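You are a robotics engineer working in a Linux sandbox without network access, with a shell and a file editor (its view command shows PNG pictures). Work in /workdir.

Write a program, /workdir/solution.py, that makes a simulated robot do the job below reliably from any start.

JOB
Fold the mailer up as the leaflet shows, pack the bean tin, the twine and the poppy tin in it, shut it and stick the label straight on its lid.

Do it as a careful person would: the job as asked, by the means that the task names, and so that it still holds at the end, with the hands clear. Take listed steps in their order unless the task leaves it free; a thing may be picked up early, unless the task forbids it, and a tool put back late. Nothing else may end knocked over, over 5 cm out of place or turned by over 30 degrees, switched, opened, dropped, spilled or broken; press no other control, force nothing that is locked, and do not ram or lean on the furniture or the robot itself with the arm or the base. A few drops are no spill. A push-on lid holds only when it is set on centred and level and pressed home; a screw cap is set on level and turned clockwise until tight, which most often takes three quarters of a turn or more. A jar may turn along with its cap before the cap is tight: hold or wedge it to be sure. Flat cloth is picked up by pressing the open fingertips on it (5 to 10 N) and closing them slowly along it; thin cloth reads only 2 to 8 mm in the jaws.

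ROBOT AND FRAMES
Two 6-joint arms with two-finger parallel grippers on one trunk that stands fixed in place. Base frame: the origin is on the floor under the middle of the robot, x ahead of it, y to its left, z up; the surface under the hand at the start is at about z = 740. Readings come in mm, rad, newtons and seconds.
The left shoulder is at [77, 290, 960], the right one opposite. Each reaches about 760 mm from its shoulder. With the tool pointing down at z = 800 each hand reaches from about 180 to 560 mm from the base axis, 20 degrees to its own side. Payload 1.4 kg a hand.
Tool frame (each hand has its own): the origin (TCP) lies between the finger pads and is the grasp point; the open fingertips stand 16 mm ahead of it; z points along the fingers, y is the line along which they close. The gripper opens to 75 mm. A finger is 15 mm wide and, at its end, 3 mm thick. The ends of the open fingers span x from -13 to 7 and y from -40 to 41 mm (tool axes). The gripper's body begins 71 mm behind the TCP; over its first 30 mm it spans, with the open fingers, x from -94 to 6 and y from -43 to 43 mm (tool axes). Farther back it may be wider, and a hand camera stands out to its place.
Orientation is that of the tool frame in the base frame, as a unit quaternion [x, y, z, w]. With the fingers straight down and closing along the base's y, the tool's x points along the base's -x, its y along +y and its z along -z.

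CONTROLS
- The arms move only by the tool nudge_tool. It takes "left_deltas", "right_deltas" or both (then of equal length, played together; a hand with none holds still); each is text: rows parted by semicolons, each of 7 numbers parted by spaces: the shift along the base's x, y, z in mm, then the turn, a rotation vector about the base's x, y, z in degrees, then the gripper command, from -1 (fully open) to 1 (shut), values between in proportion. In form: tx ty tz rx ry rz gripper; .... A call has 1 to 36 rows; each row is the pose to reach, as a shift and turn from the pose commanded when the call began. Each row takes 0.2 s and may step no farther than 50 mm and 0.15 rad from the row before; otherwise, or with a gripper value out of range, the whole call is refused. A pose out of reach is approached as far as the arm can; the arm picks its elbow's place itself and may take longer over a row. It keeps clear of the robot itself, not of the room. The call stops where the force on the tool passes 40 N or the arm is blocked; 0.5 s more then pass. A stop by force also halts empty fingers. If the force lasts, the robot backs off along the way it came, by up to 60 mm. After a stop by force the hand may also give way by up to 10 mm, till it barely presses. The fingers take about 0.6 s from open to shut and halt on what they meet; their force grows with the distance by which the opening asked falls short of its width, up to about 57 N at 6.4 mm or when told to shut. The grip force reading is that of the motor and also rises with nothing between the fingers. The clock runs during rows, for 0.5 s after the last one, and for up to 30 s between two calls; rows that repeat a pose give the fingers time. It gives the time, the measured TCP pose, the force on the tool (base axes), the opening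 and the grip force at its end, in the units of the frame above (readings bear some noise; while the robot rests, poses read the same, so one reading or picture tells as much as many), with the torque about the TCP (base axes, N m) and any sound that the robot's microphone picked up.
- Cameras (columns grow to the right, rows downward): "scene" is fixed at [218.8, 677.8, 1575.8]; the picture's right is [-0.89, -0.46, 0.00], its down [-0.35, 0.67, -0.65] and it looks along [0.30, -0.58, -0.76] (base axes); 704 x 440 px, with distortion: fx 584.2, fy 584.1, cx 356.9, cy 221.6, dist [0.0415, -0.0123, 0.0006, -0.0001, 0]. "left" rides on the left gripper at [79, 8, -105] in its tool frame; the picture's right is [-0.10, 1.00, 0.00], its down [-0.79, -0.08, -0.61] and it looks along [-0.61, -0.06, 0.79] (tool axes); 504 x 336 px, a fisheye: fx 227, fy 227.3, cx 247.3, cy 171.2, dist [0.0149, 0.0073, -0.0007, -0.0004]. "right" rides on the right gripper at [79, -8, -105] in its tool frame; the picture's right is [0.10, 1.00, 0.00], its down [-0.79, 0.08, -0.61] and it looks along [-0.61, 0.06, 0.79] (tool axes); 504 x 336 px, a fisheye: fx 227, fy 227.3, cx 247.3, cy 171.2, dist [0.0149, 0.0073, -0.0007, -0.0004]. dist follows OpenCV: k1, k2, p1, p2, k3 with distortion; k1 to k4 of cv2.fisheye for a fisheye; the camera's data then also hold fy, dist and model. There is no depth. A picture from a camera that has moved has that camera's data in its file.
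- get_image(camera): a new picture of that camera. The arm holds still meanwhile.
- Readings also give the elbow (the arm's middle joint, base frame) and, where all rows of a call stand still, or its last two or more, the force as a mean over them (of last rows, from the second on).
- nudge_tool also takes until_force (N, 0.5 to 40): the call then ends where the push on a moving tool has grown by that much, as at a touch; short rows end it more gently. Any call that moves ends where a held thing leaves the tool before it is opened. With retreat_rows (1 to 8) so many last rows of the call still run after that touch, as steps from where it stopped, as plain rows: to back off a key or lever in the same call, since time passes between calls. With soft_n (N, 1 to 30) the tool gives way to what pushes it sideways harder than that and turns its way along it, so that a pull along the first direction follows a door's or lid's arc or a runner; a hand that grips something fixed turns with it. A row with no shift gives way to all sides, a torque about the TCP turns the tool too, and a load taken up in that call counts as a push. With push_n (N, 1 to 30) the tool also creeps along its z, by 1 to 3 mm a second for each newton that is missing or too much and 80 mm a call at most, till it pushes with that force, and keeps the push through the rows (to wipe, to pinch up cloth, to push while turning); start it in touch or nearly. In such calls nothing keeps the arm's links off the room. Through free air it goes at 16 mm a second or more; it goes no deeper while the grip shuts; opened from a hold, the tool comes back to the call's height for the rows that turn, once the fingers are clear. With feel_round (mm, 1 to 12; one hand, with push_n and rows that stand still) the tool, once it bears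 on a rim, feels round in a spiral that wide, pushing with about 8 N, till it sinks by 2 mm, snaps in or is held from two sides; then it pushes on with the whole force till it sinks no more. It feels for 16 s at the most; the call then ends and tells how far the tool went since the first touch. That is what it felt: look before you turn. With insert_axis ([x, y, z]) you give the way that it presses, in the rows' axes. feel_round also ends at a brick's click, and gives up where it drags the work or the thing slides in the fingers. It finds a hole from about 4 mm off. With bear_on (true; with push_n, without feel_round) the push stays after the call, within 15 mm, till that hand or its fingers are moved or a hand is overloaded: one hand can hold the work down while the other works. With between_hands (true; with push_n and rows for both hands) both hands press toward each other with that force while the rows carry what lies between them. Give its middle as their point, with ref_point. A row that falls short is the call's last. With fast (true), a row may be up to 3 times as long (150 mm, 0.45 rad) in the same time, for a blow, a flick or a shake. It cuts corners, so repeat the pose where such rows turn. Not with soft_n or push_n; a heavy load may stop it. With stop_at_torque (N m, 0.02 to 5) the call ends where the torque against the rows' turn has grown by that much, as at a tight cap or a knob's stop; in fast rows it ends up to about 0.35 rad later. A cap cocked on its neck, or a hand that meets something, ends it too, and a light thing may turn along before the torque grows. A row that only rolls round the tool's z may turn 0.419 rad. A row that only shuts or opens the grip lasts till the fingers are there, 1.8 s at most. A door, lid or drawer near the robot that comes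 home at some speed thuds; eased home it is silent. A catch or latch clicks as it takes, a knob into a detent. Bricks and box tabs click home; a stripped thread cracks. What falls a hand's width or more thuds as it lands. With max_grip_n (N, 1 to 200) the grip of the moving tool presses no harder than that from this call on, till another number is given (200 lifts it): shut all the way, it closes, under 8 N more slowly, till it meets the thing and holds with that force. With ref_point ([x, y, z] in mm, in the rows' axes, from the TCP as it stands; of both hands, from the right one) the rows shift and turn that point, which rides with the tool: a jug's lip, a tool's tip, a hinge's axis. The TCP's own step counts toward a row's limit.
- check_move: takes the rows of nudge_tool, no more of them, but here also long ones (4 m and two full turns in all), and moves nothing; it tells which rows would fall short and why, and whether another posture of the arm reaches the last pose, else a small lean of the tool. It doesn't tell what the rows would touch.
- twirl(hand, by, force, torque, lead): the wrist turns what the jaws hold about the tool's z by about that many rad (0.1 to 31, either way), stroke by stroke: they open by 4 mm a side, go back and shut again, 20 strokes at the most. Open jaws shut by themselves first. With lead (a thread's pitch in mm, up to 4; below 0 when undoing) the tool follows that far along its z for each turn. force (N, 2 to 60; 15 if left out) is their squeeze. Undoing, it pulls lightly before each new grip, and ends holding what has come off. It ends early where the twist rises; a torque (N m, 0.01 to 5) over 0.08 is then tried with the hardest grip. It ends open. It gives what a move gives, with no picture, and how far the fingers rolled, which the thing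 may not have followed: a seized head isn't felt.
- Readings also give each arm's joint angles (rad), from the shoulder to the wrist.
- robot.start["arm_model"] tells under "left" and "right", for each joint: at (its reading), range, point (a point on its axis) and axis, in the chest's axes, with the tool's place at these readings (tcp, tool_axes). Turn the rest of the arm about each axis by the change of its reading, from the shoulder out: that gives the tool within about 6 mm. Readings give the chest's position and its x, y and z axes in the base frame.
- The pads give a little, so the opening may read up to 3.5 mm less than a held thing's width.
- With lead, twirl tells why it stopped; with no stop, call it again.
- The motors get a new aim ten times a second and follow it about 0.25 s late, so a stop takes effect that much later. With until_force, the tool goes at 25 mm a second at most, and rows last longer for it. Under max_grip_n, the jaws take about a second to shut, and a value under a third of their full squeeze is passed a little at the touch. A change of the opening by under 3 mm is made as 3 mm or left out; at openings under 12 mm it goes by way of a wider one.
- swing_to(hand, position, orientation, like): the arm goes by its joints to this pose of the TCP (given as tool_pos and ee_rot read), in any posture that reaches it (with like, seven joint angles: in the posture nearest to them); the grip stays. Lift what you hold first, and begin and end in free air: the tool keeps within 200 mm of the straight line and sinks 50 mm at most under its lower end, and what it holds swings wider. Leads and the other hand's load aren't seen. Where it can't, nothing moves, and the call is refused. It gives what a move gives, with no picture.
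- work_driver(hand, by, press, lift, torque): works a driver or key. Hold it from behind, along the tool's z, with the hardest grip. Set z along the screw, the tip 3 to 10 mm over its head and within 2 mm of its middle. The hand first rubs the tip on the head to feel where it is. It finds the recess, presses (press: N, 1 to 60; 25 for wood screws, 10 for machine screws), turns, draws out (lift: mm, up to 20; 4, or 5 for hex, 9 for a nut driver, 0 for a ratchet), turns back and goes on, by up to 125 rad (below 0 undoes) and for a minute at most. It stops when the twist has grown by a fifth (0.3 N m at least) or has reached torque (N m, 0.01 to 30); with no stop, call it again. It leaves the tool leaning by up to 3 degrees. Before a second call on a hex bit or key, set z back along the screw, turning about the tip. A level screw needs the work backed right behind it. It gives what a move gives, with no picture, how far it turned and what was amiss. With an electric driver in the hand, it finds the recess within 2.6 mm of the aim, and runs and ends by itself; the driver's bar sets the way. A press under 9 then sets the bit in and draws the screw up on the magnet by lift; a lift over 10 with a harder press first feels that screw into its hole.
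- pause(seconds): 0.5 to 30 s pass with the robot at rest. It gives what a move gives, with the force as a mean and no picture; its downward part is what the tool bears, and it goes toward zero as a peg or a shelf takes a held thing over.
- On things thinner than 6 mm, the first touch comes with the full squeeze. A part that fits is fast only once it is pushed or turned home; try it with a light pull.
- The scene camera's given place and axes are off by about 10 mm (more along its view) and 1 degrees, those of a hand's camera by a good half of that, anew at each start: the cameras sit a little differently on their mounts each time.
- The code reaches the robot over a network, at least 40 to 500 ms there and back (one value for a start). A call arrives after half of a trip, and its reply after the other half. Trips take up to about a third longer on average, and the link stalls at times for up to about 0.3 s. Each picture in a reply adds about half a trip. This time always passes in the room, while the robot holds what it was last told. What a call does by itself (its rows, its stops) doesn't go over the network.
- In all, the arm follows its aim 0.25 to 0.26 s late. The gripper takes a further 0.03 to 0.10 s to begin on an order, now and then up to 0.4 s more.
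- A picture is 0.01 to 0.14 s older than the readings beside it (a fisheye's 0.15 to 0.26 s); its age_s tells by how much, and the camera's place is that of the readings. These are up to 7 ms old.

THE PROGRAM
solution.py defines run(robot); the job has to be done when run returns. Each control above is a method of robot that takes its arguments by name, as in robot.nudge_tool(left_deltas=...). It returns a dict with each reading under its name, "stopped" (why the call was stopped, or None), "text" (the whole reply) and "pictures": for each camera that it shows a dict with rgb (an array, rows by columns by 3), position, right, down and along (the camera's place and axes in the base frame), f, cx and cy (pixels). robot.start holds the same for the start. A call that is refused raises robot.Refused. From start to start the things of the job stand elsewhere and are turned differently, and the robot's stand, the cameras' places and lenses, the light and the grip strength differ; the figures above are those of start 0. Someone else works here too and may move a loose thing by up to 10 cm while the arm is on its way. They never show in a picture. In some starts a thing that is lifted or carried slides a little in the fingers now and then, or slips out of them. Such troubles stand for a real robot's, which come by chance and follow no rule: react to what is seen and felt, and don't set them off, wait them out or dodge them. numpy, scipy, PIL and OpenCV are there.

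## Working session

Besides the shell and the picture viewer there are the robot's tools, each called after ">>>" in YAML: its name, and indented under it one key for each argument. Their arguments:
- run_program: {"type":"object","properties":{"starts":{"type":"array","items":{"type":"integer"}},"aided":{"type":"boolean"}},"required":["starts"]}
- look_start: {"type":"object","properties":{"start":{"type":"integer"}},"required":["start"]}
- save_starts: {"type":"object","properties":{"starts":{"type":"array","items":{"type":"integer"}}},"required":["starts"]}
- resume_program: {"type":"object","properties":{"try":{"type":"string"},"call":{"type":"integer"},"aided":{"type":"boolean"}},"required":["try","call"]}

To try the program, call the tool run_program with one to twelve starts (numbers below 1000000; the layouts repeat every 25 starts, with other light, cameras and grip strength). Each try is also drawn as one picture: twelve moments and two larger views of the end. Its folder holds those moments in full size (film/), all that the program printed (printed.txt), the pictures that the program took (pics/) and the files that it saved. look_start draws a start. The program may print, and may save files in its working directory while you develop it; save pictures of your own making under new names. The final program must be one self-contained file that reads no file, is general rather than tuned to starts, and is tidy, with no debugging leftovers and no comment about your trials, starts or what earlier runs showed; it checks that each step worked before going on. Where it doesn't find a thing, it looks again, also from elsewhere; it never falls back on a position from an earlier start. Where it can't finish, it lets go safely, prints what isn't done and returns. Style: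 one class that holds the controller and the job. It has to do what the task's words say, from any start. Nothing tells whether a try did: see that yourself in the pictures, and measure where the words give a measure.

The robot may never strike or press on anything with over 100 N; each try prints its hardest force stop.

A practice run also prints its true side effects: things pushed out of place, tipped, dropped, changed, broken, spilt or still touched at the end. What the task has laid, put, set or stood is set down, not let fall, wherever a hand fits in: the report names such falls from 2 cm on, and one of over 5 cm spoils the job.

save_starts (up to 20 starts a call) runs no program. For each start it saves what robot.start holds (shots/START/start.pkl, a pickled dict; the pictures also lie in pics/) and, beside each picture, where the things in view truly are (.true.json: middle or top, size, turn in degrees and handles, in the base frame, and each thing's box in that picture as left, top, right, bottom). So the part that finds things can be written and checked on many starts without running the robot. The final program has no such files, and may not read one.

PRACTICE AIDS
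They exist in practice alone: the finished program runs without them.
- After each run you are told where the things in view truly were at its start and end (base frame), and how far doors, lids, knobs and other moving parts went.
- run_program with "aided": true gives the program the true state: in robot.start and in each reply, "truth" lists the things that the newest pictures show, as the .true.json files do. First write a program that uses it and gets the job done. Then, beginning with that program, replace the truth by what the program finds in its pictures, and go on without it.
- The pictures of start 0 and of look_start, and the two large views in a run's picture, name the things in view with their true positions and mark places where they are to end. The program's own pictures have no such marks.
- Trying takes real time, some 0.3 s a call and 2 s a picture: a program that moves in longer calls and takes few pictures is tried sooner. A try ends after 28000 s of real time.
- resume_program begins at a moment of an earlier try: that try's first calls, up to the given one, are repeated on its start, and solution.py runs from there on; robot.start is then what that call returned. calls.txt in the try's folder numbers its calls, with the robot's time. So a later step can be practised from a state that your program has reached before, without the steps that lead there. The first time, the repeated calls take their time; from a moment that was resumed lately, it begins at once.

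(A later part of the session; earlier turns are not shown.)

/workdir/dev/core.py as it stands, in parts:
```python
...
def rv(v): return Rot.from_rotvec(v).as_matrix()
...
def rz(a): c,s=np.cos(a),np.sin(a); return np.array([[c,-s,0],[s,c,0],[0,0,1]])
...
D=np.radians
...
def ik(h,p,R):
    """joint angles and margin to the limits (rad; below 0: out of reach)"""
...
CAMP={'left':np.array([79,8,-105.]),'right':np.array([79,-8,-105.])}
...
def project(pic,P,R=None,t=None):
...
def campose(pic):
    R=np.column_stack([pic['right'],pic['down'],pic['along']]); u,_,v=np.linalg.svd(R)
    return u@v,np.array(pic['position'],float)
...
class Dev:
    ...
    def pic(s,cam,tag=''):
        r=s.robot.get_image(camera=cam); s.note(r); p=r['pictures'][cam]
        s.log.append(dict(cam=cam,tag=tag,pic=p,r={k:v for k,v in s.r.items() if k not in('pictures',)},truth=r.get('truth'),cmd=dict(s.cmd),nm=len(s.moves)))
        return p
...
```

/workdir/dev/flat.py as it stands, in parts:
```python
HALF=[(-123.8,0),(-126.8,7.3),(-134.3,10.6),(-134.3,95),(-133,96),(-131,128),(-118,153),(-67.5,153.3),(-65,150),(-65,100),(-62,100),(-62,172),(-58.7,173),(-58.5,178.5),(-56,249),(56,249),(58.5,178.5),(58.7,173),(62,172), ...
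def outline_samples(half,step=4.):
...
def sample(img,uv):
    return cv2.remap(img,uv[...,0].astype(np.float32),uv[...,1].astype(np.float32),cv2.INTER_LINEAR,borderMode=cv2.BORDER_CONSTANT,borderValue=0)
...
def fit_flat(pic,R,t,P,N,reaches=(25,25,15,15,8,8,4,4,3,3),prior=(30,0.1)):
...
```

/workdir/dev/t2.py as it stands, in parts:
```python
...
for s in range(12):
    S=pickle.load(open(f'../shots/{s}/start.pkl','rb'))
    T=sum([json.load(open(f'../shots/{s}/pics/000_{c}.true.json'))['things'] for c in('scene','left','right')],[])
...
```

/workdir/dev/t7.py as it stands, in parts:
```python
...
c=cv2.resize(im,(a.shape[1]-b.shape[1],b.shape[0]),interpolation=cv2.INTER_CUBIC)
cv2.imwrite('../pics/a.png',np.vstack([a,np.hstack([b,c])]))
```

>>> resume_program:
  try: "009_start1"
  call: 43
  aided: true

```text
start 1: the program ran to its end; ended at 202 s after 17 calls; force stops 0; side effects: seed box back is still touched; picture: runs/010_start1/film.png
truly, at the start (base frame, mm): mailer middle [372.0, -52.0, 741.0], turned -90.0 degrees; bean tin middle [578.0, -306.0, 748.0], turned -135.0 degrees; mailer inside top [376.0, -52.0, 743.0], turned -90.0 degrees; twine middle [727.0, -370.0, 749.0], turned 165.0 degrees; poppy tin middle [491.0, -406.0, 748.0], turned 135.0 degrees; label middle [456.0, 309.0, 815.0], turned -59.0 degrees; mailer left front ear middle [276.0, 71.0, 741.0], turned to -0.0 degrees (shut 90.0, open 0.0); mailer front wall middle [275.0, -52.0, 741.0], turned to 0.0 degrees (shut 90.0, open 0.0); mailer left outer wall middle [373.0, 83.0, 741.0], turned to 0.0 degrees (shut 90.0, open 0.0); mailer left wall top middle [373.0, 123.0, 741.0], turned to 0.0 degrees (shut 90.0, open 0.0); mailer left inner wall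 middle [373.0, 162.0, 741.0], turned to 0.0 degrees (shut 90.0, open 0.0); mailer left back ear middle [469.0, 70.0, 741.0], turned to 0.0 degrees (shut 90.0, open 0.0); mailer right front ear middle [275.0, -175.0, 741.0], turned to -0.0 degrees (shut 90.0, open 0.0); mailer back wall middle [470.0, -53.0, 741.0], turned to -0.0 degrees (shut 90.0, open 0.0); mailer right outer wall middle [372.0, -187.0, 741.0], turned to 0.0 degrees (shut 90.0, open 0.0); mailer right wall top middle [372.0, -227.0, 741.0], turned to 0.0 degrees (shut 90.0, open 0.0)
truly, at the end (base frame, mm): mailer middle [372.0, -52.0, 742.0], turned -90.0 degrees; bean tin middle [578.0, -306.0, 748.0], turned -135.0 degrees; mailer inside top [376.0, -52.0, 743.0], turned -90.0 degrees; twine middle [727.0, -370.0, 749.0], turned 165.0 degrees; poppy tin middle [491.0, -406.0, 748.0], turned 135.0 degrees; label middle [456.0, 309.0, 815.0], turned -59.0 degrees; mailer right back ear middle [469.0, -175.0, 742.0], turned to 0.0 degrees (shut 90.0, open 0.0); mailer left back ear middle [470.0, 66.0, 757.0], turned to 34.1 degrees (shut 90.0, open 0.0); mailer back wall middle [471.0, -52.0, 741.0], turned to -0.0 degrees (shut 90.0, open 0.0); mailer right lid wing middle [566.0, -167.0, 742.0], turned to 0.1 degrees (shut 90.0, open 0.0); mailer right outer wall middle [372.0, -187.0, 742.0], turned to 0.0 degrees (shut 90.0, open 0.0); mailer left outer wall middle [373.0, 83.0, 742.0], turned to -0.0 degrees (shut 90.0, open 0.0); mailer left lid wing middle [568.0, 62.0, 742.0], turned to 0.0 degrees (shut 90.0, open 0.0); mailer lid middle [567.0, -53.0, 741.0], turned to 0.0 degrees (shut 90.0, open 0.0); mailer right wall top middle [372.0, -227.0, 742.0], turned to -0.0 degrees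 (shut 90.0, open 0.0); mailer left wall top middle [373.0, 123.0, 742.0], turned to -0.0 degrees (shut 90.0, open 0.0)
truly, parts that move: mailer left front ear turns from 90 (shut) to 0 (open) degrees: -0 at the start, -0 to -0 on the way, -0 at the end; mailer front wall turns from 90 (shut) to 0 (open) degrees: 0 at the start, 0 to 0 on the way, 0 at the end; mailer left outer wall turns from 90 (shut) to 0 (open) degrees: 0 at the start, 0 to 0 on the way, -0 at the end; mailer left wall top turns from 90 (shut) to 0 (open) degrees: 0 at the start, 0 to 0 on the way, -0 at the end; mailer left inner wall turns from 90 (shut) to 0 (open) degrees: 0 at the start, 0 to 0 on the way, -0 at the end; mailer left back ear turns from 90 (shut) to 0 (open) degrees: 0 at the start, 0 to 172 on the way, 34.1 at the end; mailer right front ear turns from 90 (shut) to 0 (open) degrees: -0 at the start, -0 to -0 on the way, -0 at the end; mailer back wall turns from 90 (shut) to 0 (open) degrees: -0 at the start, -0 to -0 on the way, -0 at the end
```

```bash
cd /workdir; cat runs/010_start1/dbg.txt | cut -c1-220
```

```text
       {'left back ear': 134.4} ([372.0, -52.0, 742.0], -90.0, 0)
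       {'left back ear': 136.8} ([372.0, -52.0, 742.0], -90.0, 0)
       {'left back ear': 138.5} ([372.0, -52.0, 742.0], -90.0, 0)
       {'left back ear': 79.6} ([372.0, -52.0, 742.0], -90.0, 0)
       {'left back ear': 172.0} ([372.0, -52.0, 742.0], -90.0, 0)
       {'left back ear': 93.9} ([372.0, -52.0, 742.0], -90.0, 0)
       {'left back ear': 172.0} ([372.0, -52.0, 742.0], -90.0, 0)
       {'left back ear': 99.0} ([372.0, -52.0, 742.0], -90.0, 0)
       {'left back ear': 99.0} ([372.0, -52.0, 742.0], -90.0, 0)
       {'left back ear': 67.2} ([372.0, -52.0, 742.0], -90.0, 0)
       {'left back ear': 79.0} ([372.0, -52.0, 742.0], -90.0, 0)
       {'left back ear': 42.2} ([372.0, -52.0, 742.0], -90.0, 0)
       {'left back ear': 73.0} ([372.0, -52.0, 742.0], -90.0, 0)
       {'left back ear': 15.7} ([372.0, -52.0, 742.0], -90.0, 0)
       {'left back ear': 46.0} ([372.0, -52.0, 742.0], -90.0, 0)
       {'left back ear': 4.2} ([372.0, -52.0, 742.0], -90.0, 0)
       {'left back ear': 34.1} ([372.0, -52.0, 742.0], -90.0, 0)
```

View /workdir/runs/010_start1/film.png

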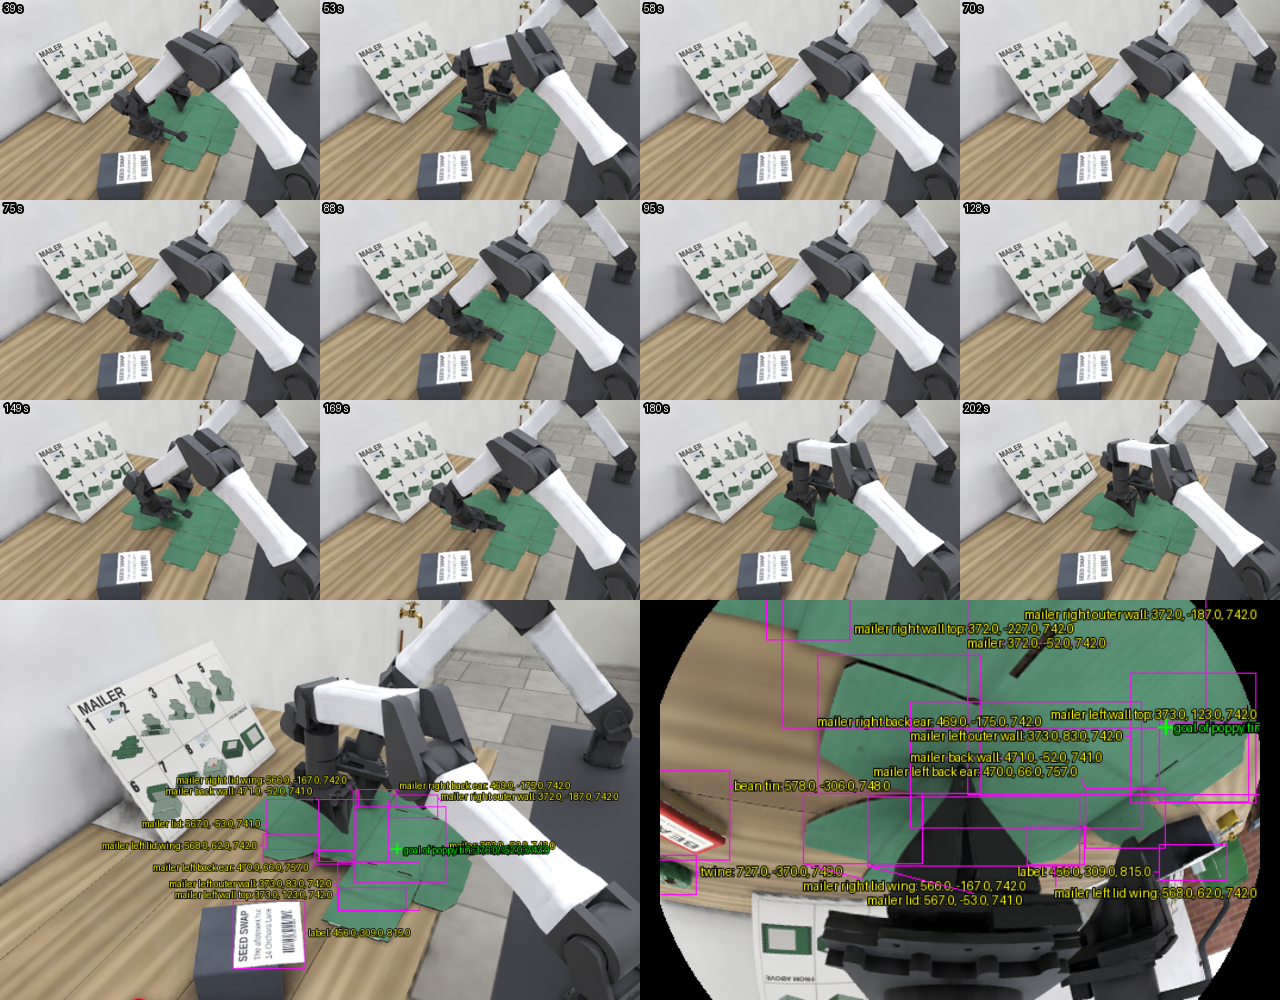

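```bash
cd /workdir
cat dev/flat.py; cat dev/t6.py; cat dev/t5.py; cat dev/sheet.py; python3 - <<'E'
import json,glob
t=json.load(open(glob.glob('/workdir/shots/1/pics/*scene.true.json')[0]))
print(type(t)); print(str(t)[:1500])
E
```

```text
HALF=[(-123.8,0),(-126.8,7.3),(-134.3,10.6),(-134.3,95),(-133,96),(-131,128),(-118,153),(-67.5,153.3),(-65,150),(-65,100),(-62,100),(-62,172),(-58.7,173),(-58.5,178.5),(-56,249),(56,249),(58.5,178.5),(58.7,173),(62,172),(62,100),(65,100),(65,150),(67.5,153.3),(118,153),(131,128),(133,96),(137,88),(143,110),(160,132.5),(187,150.6),(223,150.6),(245,88),(254,87),(256,83),(305,82.3),(315.5,78),(319.7,68),(319.7,0)]
def outline_samples(half,step=4.):
    poly=np.array(list(half)+[(x,-y) for x,y in half[-2:0:-1]],float)
    P=[];N=[]
    for a,b in zip(poly,np.roll(poly,-1,0)):
        L=np.linalg.norm(b-a); n=int(L//step)
        if n<2: continue
        t=(b-a)/L
        for k in range(n):
            P.append(a+(b-a)*(k+.5)/n); N.append([-t[1],t[0]])
    P=np.array(P);N=np.array(N)
    keep=~((np.abs(np.abs(P[:,0])-63)<3)&(np.abs(P[:,1])<156))
    return poly,np.c_[P,0*P[:,0]][keep],np.c_[N,0*N[:,0]][keep]
def logratio(rgb):
    f=cv2.GaussianBlur(rgb.astype(np.float32),(0,0),0.7)+6
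    return np.log(f[...,1]/f[...,0]),f
def sample(img,uv):
    return cv2.remap(img,uv[...,0].astype(np.float32),uv[...,1].astype(np.float32),cv2.INTER_LINEAR,borderMode=cv2.BORDER_CONSTANT,borderValue=0)
def edge_search(pic,R,t,P,N,reach,feat):
    lr,gr=feat
    u=project(pic,P,R,t); T=np.cross(N,[0,0,1.]); tg=project(pic,P+T*.5,R,t)-u; n=np.c_[-tg[:,1],tg[:,0]]; n/=np.linalg.norm(n,axis=1)[:,None]+1e-9
    n*=np.sign(((project(pic,P+N*.5,R,t)-u)*n).sum(1))[:,None]
    s=np.arange(-reach-3,reach+3.01,.5); uv=u[:,None]+s[None,:,None]*n[:,None]
    a=sample(lr,uv); g=sample(gr,uv)
    k=6; inn=a[:,:-2*k]; out=a[:,2*k:]; d=(g[:,k-2:-k-2]-g[:,k+2:g.shape[1]-k+2])
    ok=(inn>0.2)&(out<-0.06)
    d=np.where(ok,d,0); d2=d*(1-0.3*np.abs(s[k:-k])/reach); j=d2.argmax(1); i=np.arange(len(j))
    good=(d[i,j]>0)&(j>0)&(j<d.shape[1]-1); j=np.clip(j,1,d.shape[1]-2)
    dd=(g[:,k-2:-k-2]-g[:,k+2:g.shape[1]-k+2])
    l,c,r=dd[i,j-1],dd[i,j],dd[i,j+1]; off=np.clip(0.5*(l-r)/(l-2*c+r-1e-9),-1,1)
    q=u+(s[k:-k][j]+off*.5)[:,None]*n
    return q,n,good
def feats(pic):
    lr,f=logratio(pic['rgb']); return lr,f[...,1]-f[...,0]
def fit_flat(pic,R,t,P,N,reaches=(25,25,15,15,8,8,4,4,3,3),prior=(30,0.1)):
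    feat=feats(pic); R0,t0=R,t; x=np.zeros(6)
    f=lambda x:project(pic,P,rv(x[3:])@R0,t0+x[:3])
    for reach in reaches:
        q,n,good=edge_search(pic,rv(x[3:])@R0,t0+x[:3],P,N,reach,feat)
        for _ in range(3):
            u=f(x); e=((q-u)*n).sum(1); h=np.array([.1]*3+[1e-4]*3)
            J=np.column_stack([((f(x+np.eye(6)[k]*h[k])-u)*n).sum(1)/h[k] for k in range(6)])
            w=good/(1+(e/(reach/4))**2); W=np.diag([1/prior[0]**2]*3+[1/prior[1]**2]*3)*(reach/3)**2*4
            H=J.T@(J*w[:,None])+W; x+=np.linalg.solve(H,J.T@(w*e)-W@x)
    inl=good&(np.abs(e)<1.5)
    return rv(x[3:])@R0,t0+x[:3],dict(n=int(inl.sum()),rms=float(np.sqrt((e[inl]**2).mean())) if inl.any() else 9,H=H,q=q,nn=n,inl=inl,good=good,e=e)
from core import *
from scipy.optimize import least_squares
import sys
np.set_printoptions(precision=2,suppress=True,linewidth=200)
run=sys.argv[1]
F=pickle.load(open(f'fit_{run}.pkl','rb')); M=pickle.load(open(f'../runs/{run}/moves.pkl','rb'))
def grav(h,q):
    p,R,P,A=fk(h,q,True)
    com=[(P[1]+P[2])/2,(P[2]+P[3])/2,(P[3]+P[4])/2,P[4]+R[:,2]*20,P[4]+R[:,2]*80+R[:,0]*5]; m=[1.47,0.98,0.47,0.40,0.7]
    tau=np.zeros(6)
    for j in range(1,6):
        for k in range(j-1,5): tau[j]+=A[j]@np.cross((com[k]-P[j])/1000,[0,0,-9.81*m[k]])
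    return tau
for h in HANDS:
    O=[o for o in F if o['cam']==h and o['info']['n']>120]
    for o in O:
        o['tau']=grav(h,o['q']); mv=M[o['nm']-1]; o['dir']=np.tanh((mv[1]-mv[2])/0.008); o['e']=mv[1]-mv[2]
        H=o['info']['H']/0.5**2/5; C=np.linalg.inv(H)+np.diag([.3**2]*3+[.001**2]*3); o['W']=np.linalg.cholesky(np.linalg.inv(C)).T
    def pred(x,o,use):
        q=o['q']+x[:6]+use[0]*x[12:18]*o['tau']+use[1]*x[18:24]*o['dir']+use[2]*x[24:30]*np.tanh(o['tau']/0.1)+use[4]*x[36:42]*(o['q']-[0,.5,1.5,1,1.57,0])
        p,R=fk(h,q); Rb=rv(use[3]*x[33:36]); b=np.array([60,300*SIDE[h],900]); p=Rb@(p-b)+b+use[3]*x[30:33]; R=Rb@R
        return p,R,p+R@(CAMP[h]+x[6:9]),R@rv(x[9:12])@camR(h)
    sig=np.r_[[.03]*6,[4]*3,[.01]*3,[.005,.005,.005,.02,.05,.05],[.01]*6,[.01]*6,[3]*3,[.01]*3,[.01]*6]
    def raw(x,use):
        out=[]
        for o in O:
            p,R,t,Rc=pred(x,o,use); out.append(np.r_[o['Rm'].T@(t-o['t']),o['Rm'].T@logr(Rc@o['R'].T)])
        return np.array(out)
    for use in ([0,0,0,0,0],[1,0,0,0,0],[1,1,0,0,0],[1,0,1,0,0],[1,1,1,0,0],[1,1,1,1,0],[1,1,1,1,1]):
        f=lambda z:np.r_[np.concatenate([o['W']@e for o,e in zip(O,raw(z*sig,use))]),z]
        z=np.zeros(42)
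        for it in range(4):
            r=f(z)
            if it<2: J=np.column_stack([(f(z+np.eye(42)[k]*.01)-r)/.01 for k in range(42)])
            z-=np.linalg.lstsq(J,r,rcond=None)[0]
        cost=(f(z)**2).sum()/len(O)/6; x=z*sig; e=raw(x,use)
        tip=np.array([(lambda p,R,t,Rc:p-(o['t']+o['R']@Rc.T@(p-t)))(*pred(x,o,use)) for o in O])
        print(h,use,'cost %.2f'%cost,'cam',e[:,:3].std(0),'deg',np.degrees(e[:,3:].std(0)),'tcp',tip.std(0))
        if use in([1,1,1,0,0],[1,1,1,1,1]):
            print('  off deg',np.degrees(x[:6]),'cam',x[6:9],np.degrees(x[9:12]),'\n  comp mrad/Nm',x[12:18]*1e3,'dir',x[18:24]*1e3,'\n  sgn tau',x[24:30]*1e3,'base',x[30:33],np.degrees(x[33:36]),'scale',x[36:]*1e3)
    pickle.dump(x,open(f'cal_{run}_{h}.pkl','wb'))
    print('meas sd',np.mean([np.sqrt(np.diag(np.linalg.inv(o['W'].T@o['W']))) for o in O],0)*[1,1,1,57,57,57])
    print('tau',np.mean([o['tau'] for o in O],0),np.std([o['tau'] for o in O],0))
from core import *
exec(open('flat.py').read())
import sys
run=sys.argv[1]
L=pickle.load(open(f'../runs/{run}/log.pkl','rb'))
T={t['name']:t for l in L for t in l['truth']}
poly,P,N=outline_samples(HALF)
a=np.array(T['mailer left inner wall']['pivot'])-T['mailer right inner wall']['pivot']; th=np.arctan2(a[1],a[0])-np.pi/2
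c=np.mean([T[f'mailer {s} {n}']['pivot'] for s in HANDS for n in('inner wall','outer wall','wall top')],0); c[2]=743; Rm=rz(th)
out=[]
for l in L:
    pic=l['pic']; R,t=campose(pic); R=Rm.T@R; t=Rm.T@(t-c)
    R2,t2,info=fit_flat(pic,R,t,P,N)
    out.append(dict(cam=l['cam'],tag=l['tag'],R=Rm@R2,t=Rm@t2+c,info=info,q=q6(l['r'],l['cam']) if l['cam']!='scene' else None,nm=l['nm'],read=campose(pic),Rm=Rm,c=c,pic={k:v for k,v in pic.items() if k!='rgb'}))
pickle.dump(out,open(f'fit_{run}.pkl','wb'))
print([o['info']['n'] for o in out])
import sys,cv2,numpy as np,glob,os
# sheet.py [run] cols scale names...
a=sys.argv[1:]
run=sorted(glob.glob('/workdir/runs/*'))[-1] if a[0]=='-' else glob.glob(f'/workdir/runs/{a[0]}*')[0]
cols=int(a[1]); w=int(a[2]); fs=[]
for n in a[3:]: fs+=sorted(glob.glob(f'{run}/pics/{n}*.png') or glob.glob(f'{run}/{n}*.png'))
ims=[]
for f in fs:
    im=cv2.imread(f); im=(255*(im/255.)**0.8).astype(np.uint8); im=cv2.resize(im,(w,int(w*0.65)),interpolation=cv2.INTER_CUBIC if w>im.shape[1] else cv2.INTER_AREA)
    cv2.putText(im,os.path.basename(f)[:-4],(3,14),0,0.5,(0,255,255),1); ims.append(im)
while len(ims)%cols: ims.append(ims[0]*0)
cv2.imwrite('/workdir/pics/a.png',np.vstack([np.hstack(ims[i:i+cols]) for i in range(0,len(ims),cols)]))
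<class 'dict'>
{'time_s': 0.0, 'things': [{'name': 'mailer', 'centre': [372.0, -52.0, 741.0], 'size': [196.0, 123.0, 3.0], 'yaw': -90.0, 'tilt': 0, 'foot_top_z': [740.0, 743.0], 'box': [389, 227, 492, 309]}, {'name': 'bean tin', 'centre': [578.0, -306.0, 748.0], 'size': [70.0, 48.0, 16.0], 'yaw': -135.0, 'tilt': 0, 'foot_top_z': [740.0, 756.0], 'box': [371, 164, 407, 185]}, {'name': 'mailer inside', 'top': [376.0, -52.0, 743.0], 'size': [152.0, 96.0], 'yaw': -90.0}, {'name': 'twine', 'centre': [727.0, -370.0, 749.0], 'size': [54.0, 54.0, 18.0], 'yaw': 165.0, 'tilt': 0, 'foot_top_z': [740.0, 758.0], 'box': [330, 142, 353, 158]}, {'name': 'poppy tin', 'centre': [491.0, -406.0, 748.0], 'size': [70.0, 48.0, 16.0], 'yaw': 135.0, 'tilt': 0, 'foot_top_z': [740.0, 756.0], 'box': [425, 152, 457, 173]}, {'name': 'label', 'centre': [456.0, 309.0, 815.0], 'size': [110.0, 91.0, 0.0], 'yaw': -59.0, 'tilt': 0, 'foot_top_z': [814.0, 816.0], 'box': [256, 331, 335, 405]}, {'name': 'mailer left front ear', 'centre': [276.0, 71.0, 741.0], 'handles': [[280.0, 92.0, 741.0]], 'moves': 'turns', 'axis': [1.0, 0.0, 0.0], 'pivot': [274.0, 43.0, 741.0], 'now': -0.0, 'shut_open': [90.0, 0.0], 'box': [455, 308, 507, 343]}, {'name': 'mailer front wall', 'centre': [275.0, -52.0, 741.0], 'moves': 'turns', 'axis': [0.0, 1.0, 0.0], 'pivot': [311.0, -52.0, 741.0], 'now': 0.0, 'shut_open': [90.0, 0.0], 'box': [462, 243, 532, 322]}, {'name': 'mailer left outer wall', 'centre': [373.0, 83.0, 741.0], 'moves': 'turns', 'axis': [1.
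```

```bash
cd /workdir/dev; cat > t9.py <<'E'
from core import *
exec(open('flat.py').read())
import glob
poly,P,N=outline_samples(HALF)
ims=[]
for s in range(12):
    st=pickle.load(open(f'../shots/{s}/start.pkl','rb')); pic=st['pictures']['scene']
    T={}
    for f in glob.glob(f'../shots/{s}/pics/*.true.json'):
        for t in json.load(open(f))['things']: T[t['name']]=t
    c=np.array(T['mailer']['centre']); c[2]=743; Rm=rz(D(T['mailer']['yaw']+90))
    R,t=campose(pic); R2,t2,info=fit_flat(pic,Rm.T@R,Rm.T@(t-c),P,N)
    if info['n']>100: R,t=Rm@R2,Rm@t2+c
    k=3.0; X,Y=np.meshgrid(np.arange(950,100,-k),np.arange(650,-620,-k),indexing='ij')
    uv=project(pic,np.stack([X,Y,X*0+740],-1),R,t); im=sample(pic['rgb'],uv)[...,::-1].copy()
    px=lambda p:(int((650-p[1])/k),int((950-p[0])/k))
    cv2.polylines(im,[np.array([px(c[:2]+Rm[:2,:2]@p) for p in poly])],True,(0,255,255),1)
    for n,col in(('bean tin',(0,0,255)),('poppy tin',(255,0,255)),('twine',(0,255,0)),('label',(255,0,0))):
        if n in T:
            o=T[n]; Ro=rz(D(o['yaw']))[:2,:2]; cv2.polylines(im,[np.array([px(np.array(o['centre'][:2])+Ro@(np.array(o['size'][:2])*v/2)) for v in([1,1],[1,-1],[-1,-1],[-1,1])])],True,col,1)
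    for x in(200,400,600,800):
        for y in(-400,-200,0,200,400): cv2.drawMarker(im,px((x,y)),(255,255,255),cv2.MARKER_CROSS,6)
    cv2.putText(im,str(s),(3,14),0,0.5,(0,255,255),1); ims.append(im)
cv2.imwrite('../pics/a.png',np.vstack([np.hstack(ims[i:i+3]) for i in range(0,12,3)]))
E
OMP_NUM_THREADS=1 python3 t9.py
```

```text
(no output)
```

View /workdir/pics/a.png

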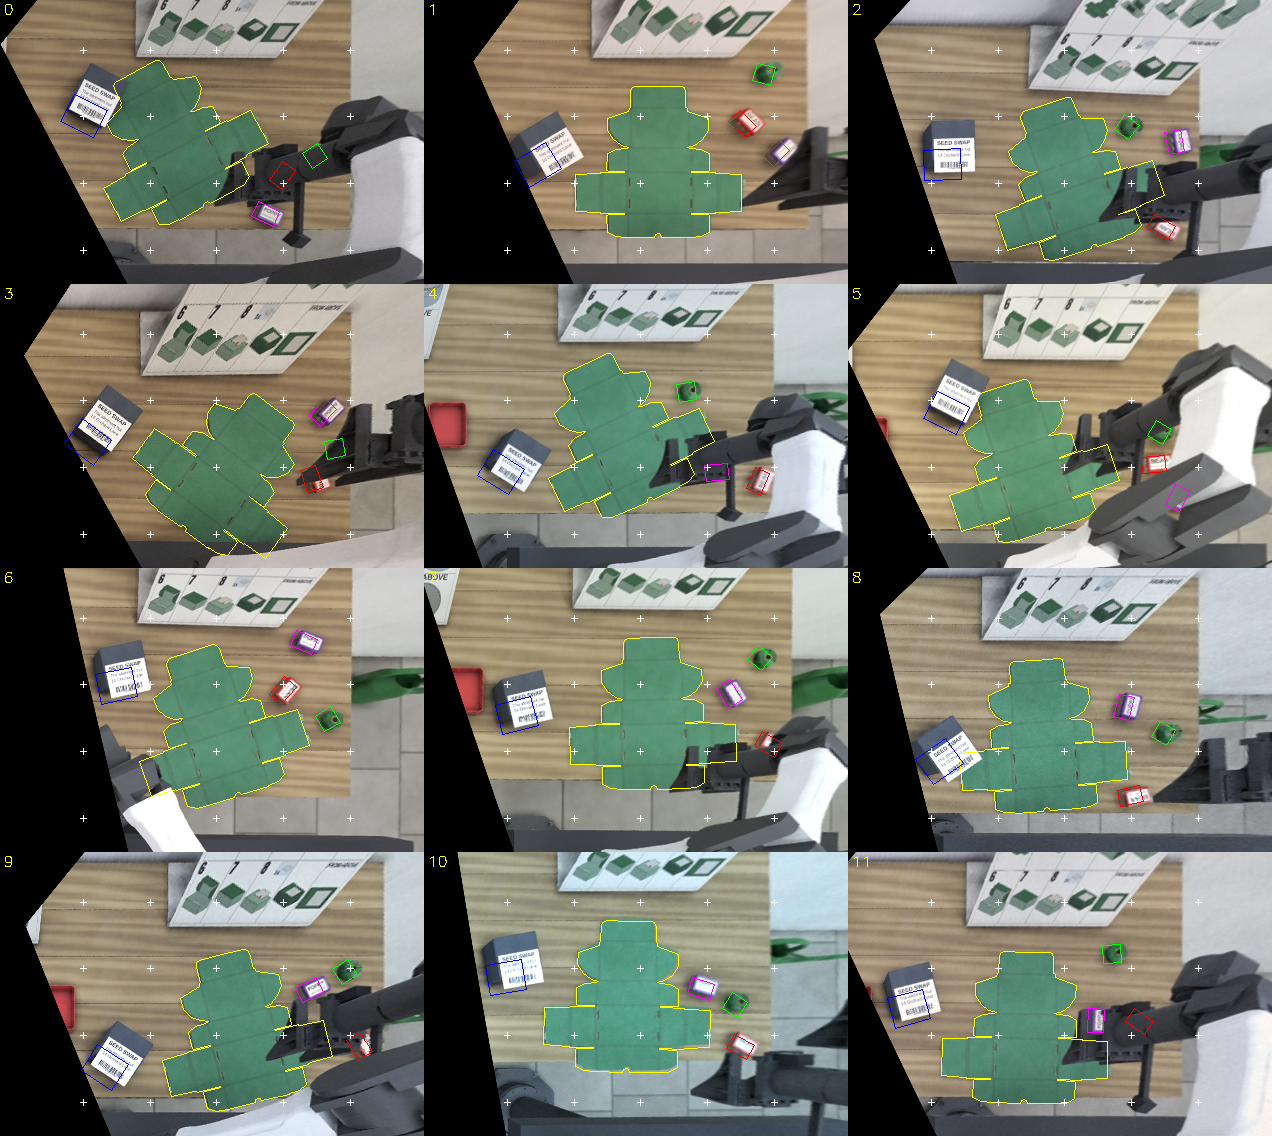

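```bash
cd /workdir
python3 - <<'E'
import cv2,numpy as np
def g(f,box=None,s=1):
    im=cv2.imread(f); im=(255*(im/255.)**0.55).astype(np.uint8)
    if box: im=im[box[1]:box[3],box[0]:box[2]]
    return cv2.resize(im,(640,427),interpolation=cv2.INTER_CUBIC)
import glob
a=g('shots/1/pics/000_right.png'); 
b=g('shots/8/pics/000_scene.png',(420,0,704,190)); c=g('shots/3/pics/000_scene.png',(400,0,704,203)); d=g('shots/11/pics/000_scene.png',(380,20,704,236))
cv2.imwrite('pics/a.png',np.vstack([np.hstack([a,b]),np.hstack([c,d])]))
E
ls runs/010_start1/film | head -20
```

```text
00_39s.png
01_53s.png
02_58s.png
03_70s.png
04_75s.png
05_88s.png
06_95s.png
07_128s.png
08_149s.png
09_169s.png
10_180s.png
11_202s.png
```

View /workdir/pics/a.png

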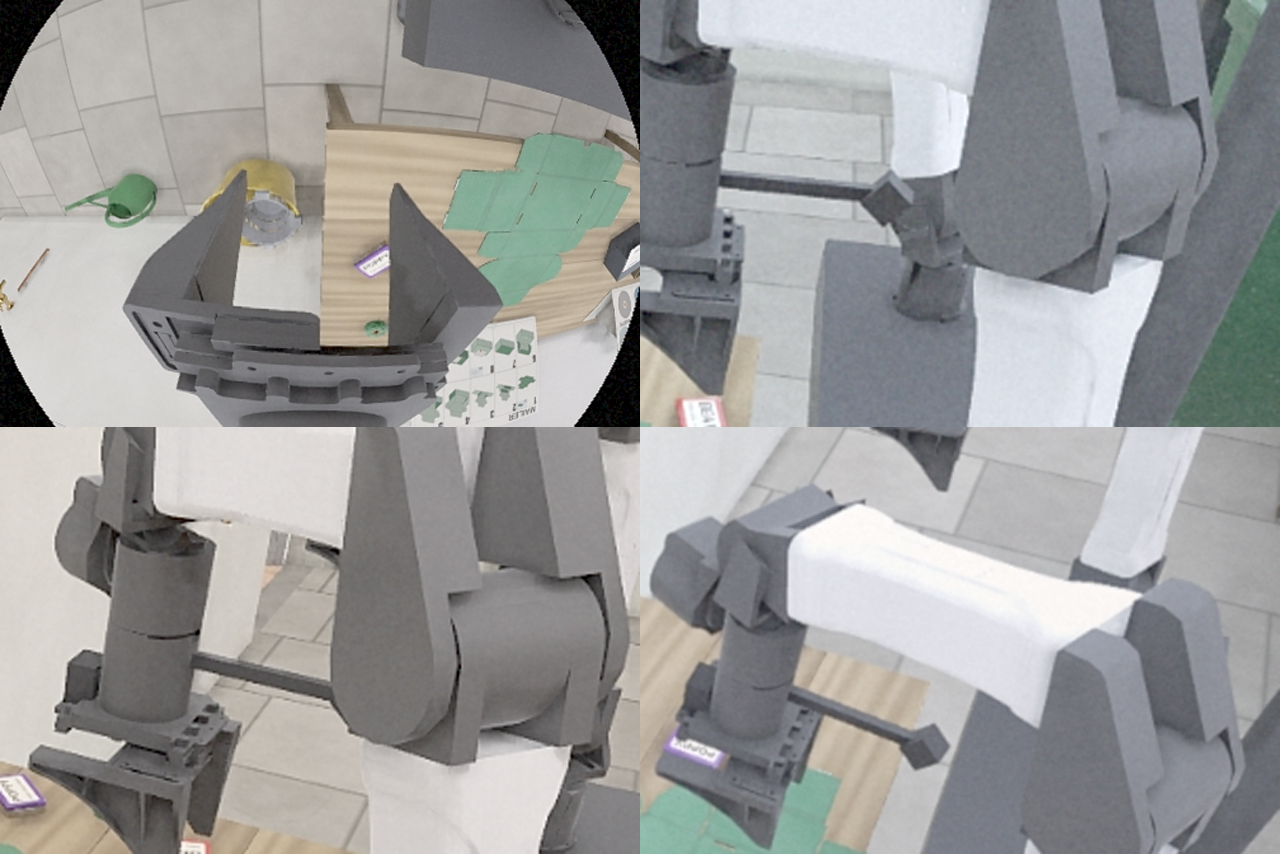

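```bash
cd /workdir/dev; cat > geo.py <<'E'
NAT=np.diag([-1.,1,-1])
def lean(dx=0,dy=0,roll=0): return rv(D([dy,-dx,0]))@rz(D(roll))@NAT
def rect(x0,x1,y0,y1): return [(x0,y0),(x1,y0),(x1,y1),(x0,y1)]
def sym(half): return half+[(x,-y) for x,y in half[::-1]]
# name: parent, hinge point, hinge axis, outline
PANELS={'base':(None,None,None,rect(-61.3,61.3,-98.9,98.9)),
 'front':('base',(-61.3,0),(0,1),sym([(-61.3,95.2),(-134.3,95.2),(-134.3,10.6),(-126.8,7.3),(-123.8,.1)])),
 'back':('base',(61.3,0),(0,-1),rect(61.3,134.2,-95.2,95.2)),
 'lid':('back',(134.2,0),(0,-1),rect(134.2,253.7,-87.2,87.2)),
 'tuck':('lid',(253.7,0),(0,-1),sym([(253.7,83),(305,82.3),(315.5,78),(319.7,68)]))}
for s_,n_ in((1,'L'),(-1,'R')):
    m_=lambda pts:[(x,s_*y) for x,y in pts]
    ear_=[(65,95.2),(65,150),(67.5,153.3),(118,153),(131,128),(133,95.2)]
    PANELS['fear'+n_]=('front',(0,s_*95.2),(s_,0),m_([(-x,y) for x,y in ear_]))
    PANELS['bear'+n_]=('back',(0,s_*95.2),(s_,0),m_(ear_))
    PANELS['wing'+n_]=('lid',(0,s_*87.2),(s_,0),m_([(137,87.2),(143,110),(160,132.5),(187,150.6),(223,150.6),(245,87.2)]))
    PANELS['outer'+n_]=('base',(0,s_*98.9),(s_,0),m_(rect(-62,62,98.9,171.8)))
    PANELS['top'+n_]=('outer'+n_,(0,s_*171.8),(s_,0),m_(rect(-58.7,58.7,171.8,178.5)))
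    PANELS['inner'+n_]=('top'+n_,(0,s_*178.5),(s_,0),m_([(-58.5,178.5),(58.5,178.5),(56,249),(-56,249)]))
def frames(ang):
    F={}
    for n,(par,pt,ax,_) in PANELS.items():
        if par is None: F[n]=(np.eye(3),np.zeros(3)); continue
        R0,t0=F[par]; Rh=rv(np.r_[ax,0]*D(ang.get(n,0))); p=np.r_[pt,0.]
        F[n]=(R0@Rh,t0+R0@(p-Rh@p))
    return F
E
cat > chk.py <<'E'
from core import *
exec(open('/workdir/dev/geo.py').read())
from scipy.spatial import ConvexHull
TIP=np.array([-3,0,16.])
def fill(poly,step=4):
    P=np.array(poly,float); lo,hi=P.min(0),P.max(0); G=np.stack(np.meshgrid(np.arange(lo[0],hi[0],step),np.arange(lo[1],hi[1],step)),-1).reshape(-1,2)
    c=P.astype(np.float32); G=[g for g in G if cv2.pointPolygonTest(c,(float(g[0]),float(g[1])),False)>=0]
    E=[a+(b-a)*k for a,b in zip(P,np.roll(P,-1,0)) for k in np.linspace(0,1,int(np.linalg.norm(b-a)/2)+2)]
    A=np.array(G+E); return np.c_[A,0*A[:,0]]
PTS={n:fill(v[3]) for n,v in PANELS.items()}
def box(x,y,z): return [(a,b,c) for a in x for b in y for c in z]
def parts(h,op):
    o=op/2; out={}
    for s,n in((1,'f+'),(-1,'f-')): out[n]=box((-10,4),(s*o,s*(o+3)),(16,))+box((-94,7),(s*o,s*(o+22)),(-62,-72))
    out['body']=box((-94,6),(-43,43),(-71,-101)); out['motor']=box((-76,-12),(-32,32),(-101,-200))
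    c=CAMP[h]; out['cam']=box((c[0]-8,c[0]+22),(c[1]-13,c[1]+13),(c[2]-22,c[2]+6)); out['boom']=box((-12,80),(c[1]-5,c[1]+5),(-122,-110))
    return {k:np.array(v,float) for k,v in out.items()}
_H={}
def hulls(h,op):
    k=(h,round(op))
    if k not in _H: _H[k]={n:(V,ConvexHull(V).equations) for n,V in parts(h,op).items()}
    return _H[k]
def clear(h,tip,R,op,ang,lim=8,skip=()):
    F=frames(ang); p=np.array(tip,float)-R@TIP; out={}
    for n,(V,E) in hulls(h,op).items():
        z=(V@R.T+p)[:,2].min()+1.5
        if z<lim: out[n+'/table']=z
        for m,(Rp,t) in F.items():
            if m in skip: continue
            Q=(PTS[m]@Rp.T+t-p)@R; d=(Q@E[:,:3].T+E[:,3]).max(1).min()-1.5
            if d<lim: out[n+'/'+m]=d
    return out
def show(tag,h,tip,R,op,ang,cs=((370,-50),(370,20),(370,110)),**k):
    c=clear(h,tip,R,op,ang,**k); ms=[ik(h,np.array([x,y,741.5])+tip-R@TIP,R) for x,y in cs]
    print(tag,np.round(tip),'ik',' '.join('%.2f'%m for q,m in ms),'|',' '.join('%s:%.0f'%kv for kv in c.items()))
def on(name,ang,x,y,n=0):
    R,t=frames(ang)[name]; return R@[x,y,n]+t
E
cat > d1.py <<'E'
from chk import *
h='right'
print('lift: flare down start')
for b,(dx,dy,roll),r in [(0,(0,42,-90),38),(0,(0,42,90),38)]:
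    R=lean(dx,dy,roll); print(R[:,0]); ang=dict(back=b,bearR=50); show(b,h,on('back',ang,61.3+r,-80,-3),R,0,ang)
from scipy.optimize import minimize
def cost(v,b,r,prev):
    R=lean(*v); ang=dict(back=b); tip=on('back',ang,61.3+r,-78,-6); c=clear(h,tip,R,0,ang,lim=15,skip=('bearR','back'))
    e=sum((15-d)**2 for k,d in c.items() if not(b<20 and k[0]=='f' and ('table' in k or 'base' in k or 'outer' in k)))
    n=frames(ang)['back'][0][:,2]; e+=max(0,np.degrees(np.arcsin(-R[:,2]@n)))**2*.02
    for y in(-50,110): e+=(max(0,.15-ik(h,np.array([370,y,741.5])+tip-R@TIP,R)[1])*100)**2
    return e+0.02*((v-prev)**2).sum()
for r in(40,52):
  v=np.array([0,42,-90.]) if lean(0,42,-90)[2,0]>0 else np.array([0,42,90.])
  for b in(10,20,30,45,60,75,90,110,130,150,170):
    v=minimize(cost,v,args=(b,r,v),method='Nelder-Mead',options=dict(maxfev=120,initial_simplex=v+np.r_[np.zeros((1,3)),np.eye(3)*10])).x
    ang=dict(back=b); show(f'{b} {np.round(v)}',h,on('back',ang,61.3+r,-78,-6),lean(*v),0,ang)
E
time OMP_NUM_THREADS=1 python3 d1.py
```

```text
lift: flare down start
[-0.   0.7  0.7]
0 [ 99. -80.  -3.] ik 0.43 0.21 -0.04 | f+/table:-6 f+/back:-4 f+/bearR:-11 f-/table:-6 f-/back:-4 f-/bearR:-11 body/table:2 body/innerR:-1
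[-0.  -0.7 -0.7]
0 [ 99. -80.  -3.] ik 0.74 0.86 0.92 | f+/table:-6 f+/back:-4 f+/bearR:-4 f-/table:-6 f-/back:-4 f-/bearR:-4
10 [ -5.  38. -82.] [102. -78.   1.] ik 0.58 0.38 0.15 | f+/table:-2 f+/back:-5 f+/bearR:-9 f-/table:-2 f-/back:-5 f-/bearR:-8
20 [ -5.   4. -77.] [101. -78.   8.] ik 0.45 0.31 0.15 | f+/back:-4 f+/bearR:-3 f-/back:-3 f-/bearR:-2
30 [ -1.  21. -79.] [ 99. -78.  15.] ik 0.50 0.34 0.15 | f+/back:-4 f+/bearR:-5 f-/back:-4 f-/bearR:-4
45 [ 14.  40. -74.] [ 94. -78.  24.] ik 0.58 0.37 0.16 | f+/back:-5 f+/bearR:-9 f-/back:-5 f-/bearR:-9
60 [ 27.  47. -63.] [ 86. -78.  32.] ik 0.66 0.46 0.28 | f+/back:-5 f+/bearR:-9 f-/back:-5 f-/bearR:-10
75 [ 37.  54. -51.] [ 77. -78.  37.] ik 0.59 0.47 0.43 | f+/back:-5 f+/bearR:-10 f-/back:-4 f-/bearR:-10
90 [ 44.  60. -38.] [ 67. -78.  40.] ik 0.15 0.08 0.15 | f+/back:-5 f+/bearR:-10 f-/back:-5 f-/bearR:-10
110 [ 28.  74. -17.] [ 53. -78.  40.] ik 0.35 0.20 0.18 | f+/back:-5 f+/bearR:-10 f-/back:-4 f-/bearR:-11 body/wingR:6
130 [ 15.  68. -17.] [ 40. -78.  34.] ik 0.37 0.49 0.64 | f+/back:-0 f+/bearR:0 f-/back:-4 f-/bearR:-8
150 [19. 62.  3.] [ 30. -78.  25.] ik 0.50 0.64 0.66 | f+/back:0 f+/bearR:2 f-/back:-2 f-/bearR:-2
170 [-0. 15. -0.] [ 23. -78.  13.] ik 0.97 0.94 0.77 | f+/back:3 f-/back:2
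10 [  6.  36. -79.] [114. -78.   3.] ik 0.55 0.36 0.15 | f+/table:1 f+/back:-5 f+/bearR:-6 f-/table:0 f-/back:-4 f-/bearR:-6
20 [ 41.  32. -65.] [112. -78.  12.] ik 0.59 0.46 0.32 | f+/back:-4 f+/bearR:-4 f-/back:-5 f-/bearR:-5
30 [ 42.  40. -61.] [109. -78.  21.] ik 0.63 0.49 0.36 | f+/back:-5 f+/bearR:-4 f-/back:-4 f-/bearR:-6
45 [ 46.  48. -54.] [102. -78.  33.] ik 0.41 0.37 0.43 | f+/back:-5 f+/bearR:-7 f-/back:-5 f-/bearR:-9
60 [ 45.  60. -44.] [ 92. -78.  42.] ik 0.22 0.16 0.21 | f+/back:-5 f+/bearR:-8 f-/back:-5 f-/bearR:-10
75 [ 36.  72. -32.] [ 81. -78.  49.] ik 0.23 0.12 0.15 | f+/back:-5 f+/bearR:-9 f-/back:-5 f-/bearR:-10
90 [ 20.  82. -14.] [ 67. -78.  52.] ik 0.18 0.15 0.15 | f+/back:-5 f+/bearR:-10 f-/back:-4 f-/bearR:-11
110 [13. 83.  5.] [ 49. -78.  51.] ik 0.13 0.29 0.21 | f+/back:-5 f+/bearR:-9 f-/back:-5 f-/bearR:-12
130 [-9. 78.  4.] [ 32. -78.  44.] ik 0.20 0.18 0.30 | f+/back:-0 f+/bearR:1 f-/back:-2 f-/bearR:-1
150 [-6. 66. -3.] [ 19. -78.  31.] ik 0.38 0.38 0.48 | f+/back:1 f+/bearR:6 f-/back:-0 f-/bearR:1
170 [-1. 52.  0.] [ 11. -78.  15.] ik 0.62 0.66 0.75 | f+/back:3 f-/back:0 f-/bearR:6
real	0m19.931s
user	0m19.598s
sys	0m0.126s
```

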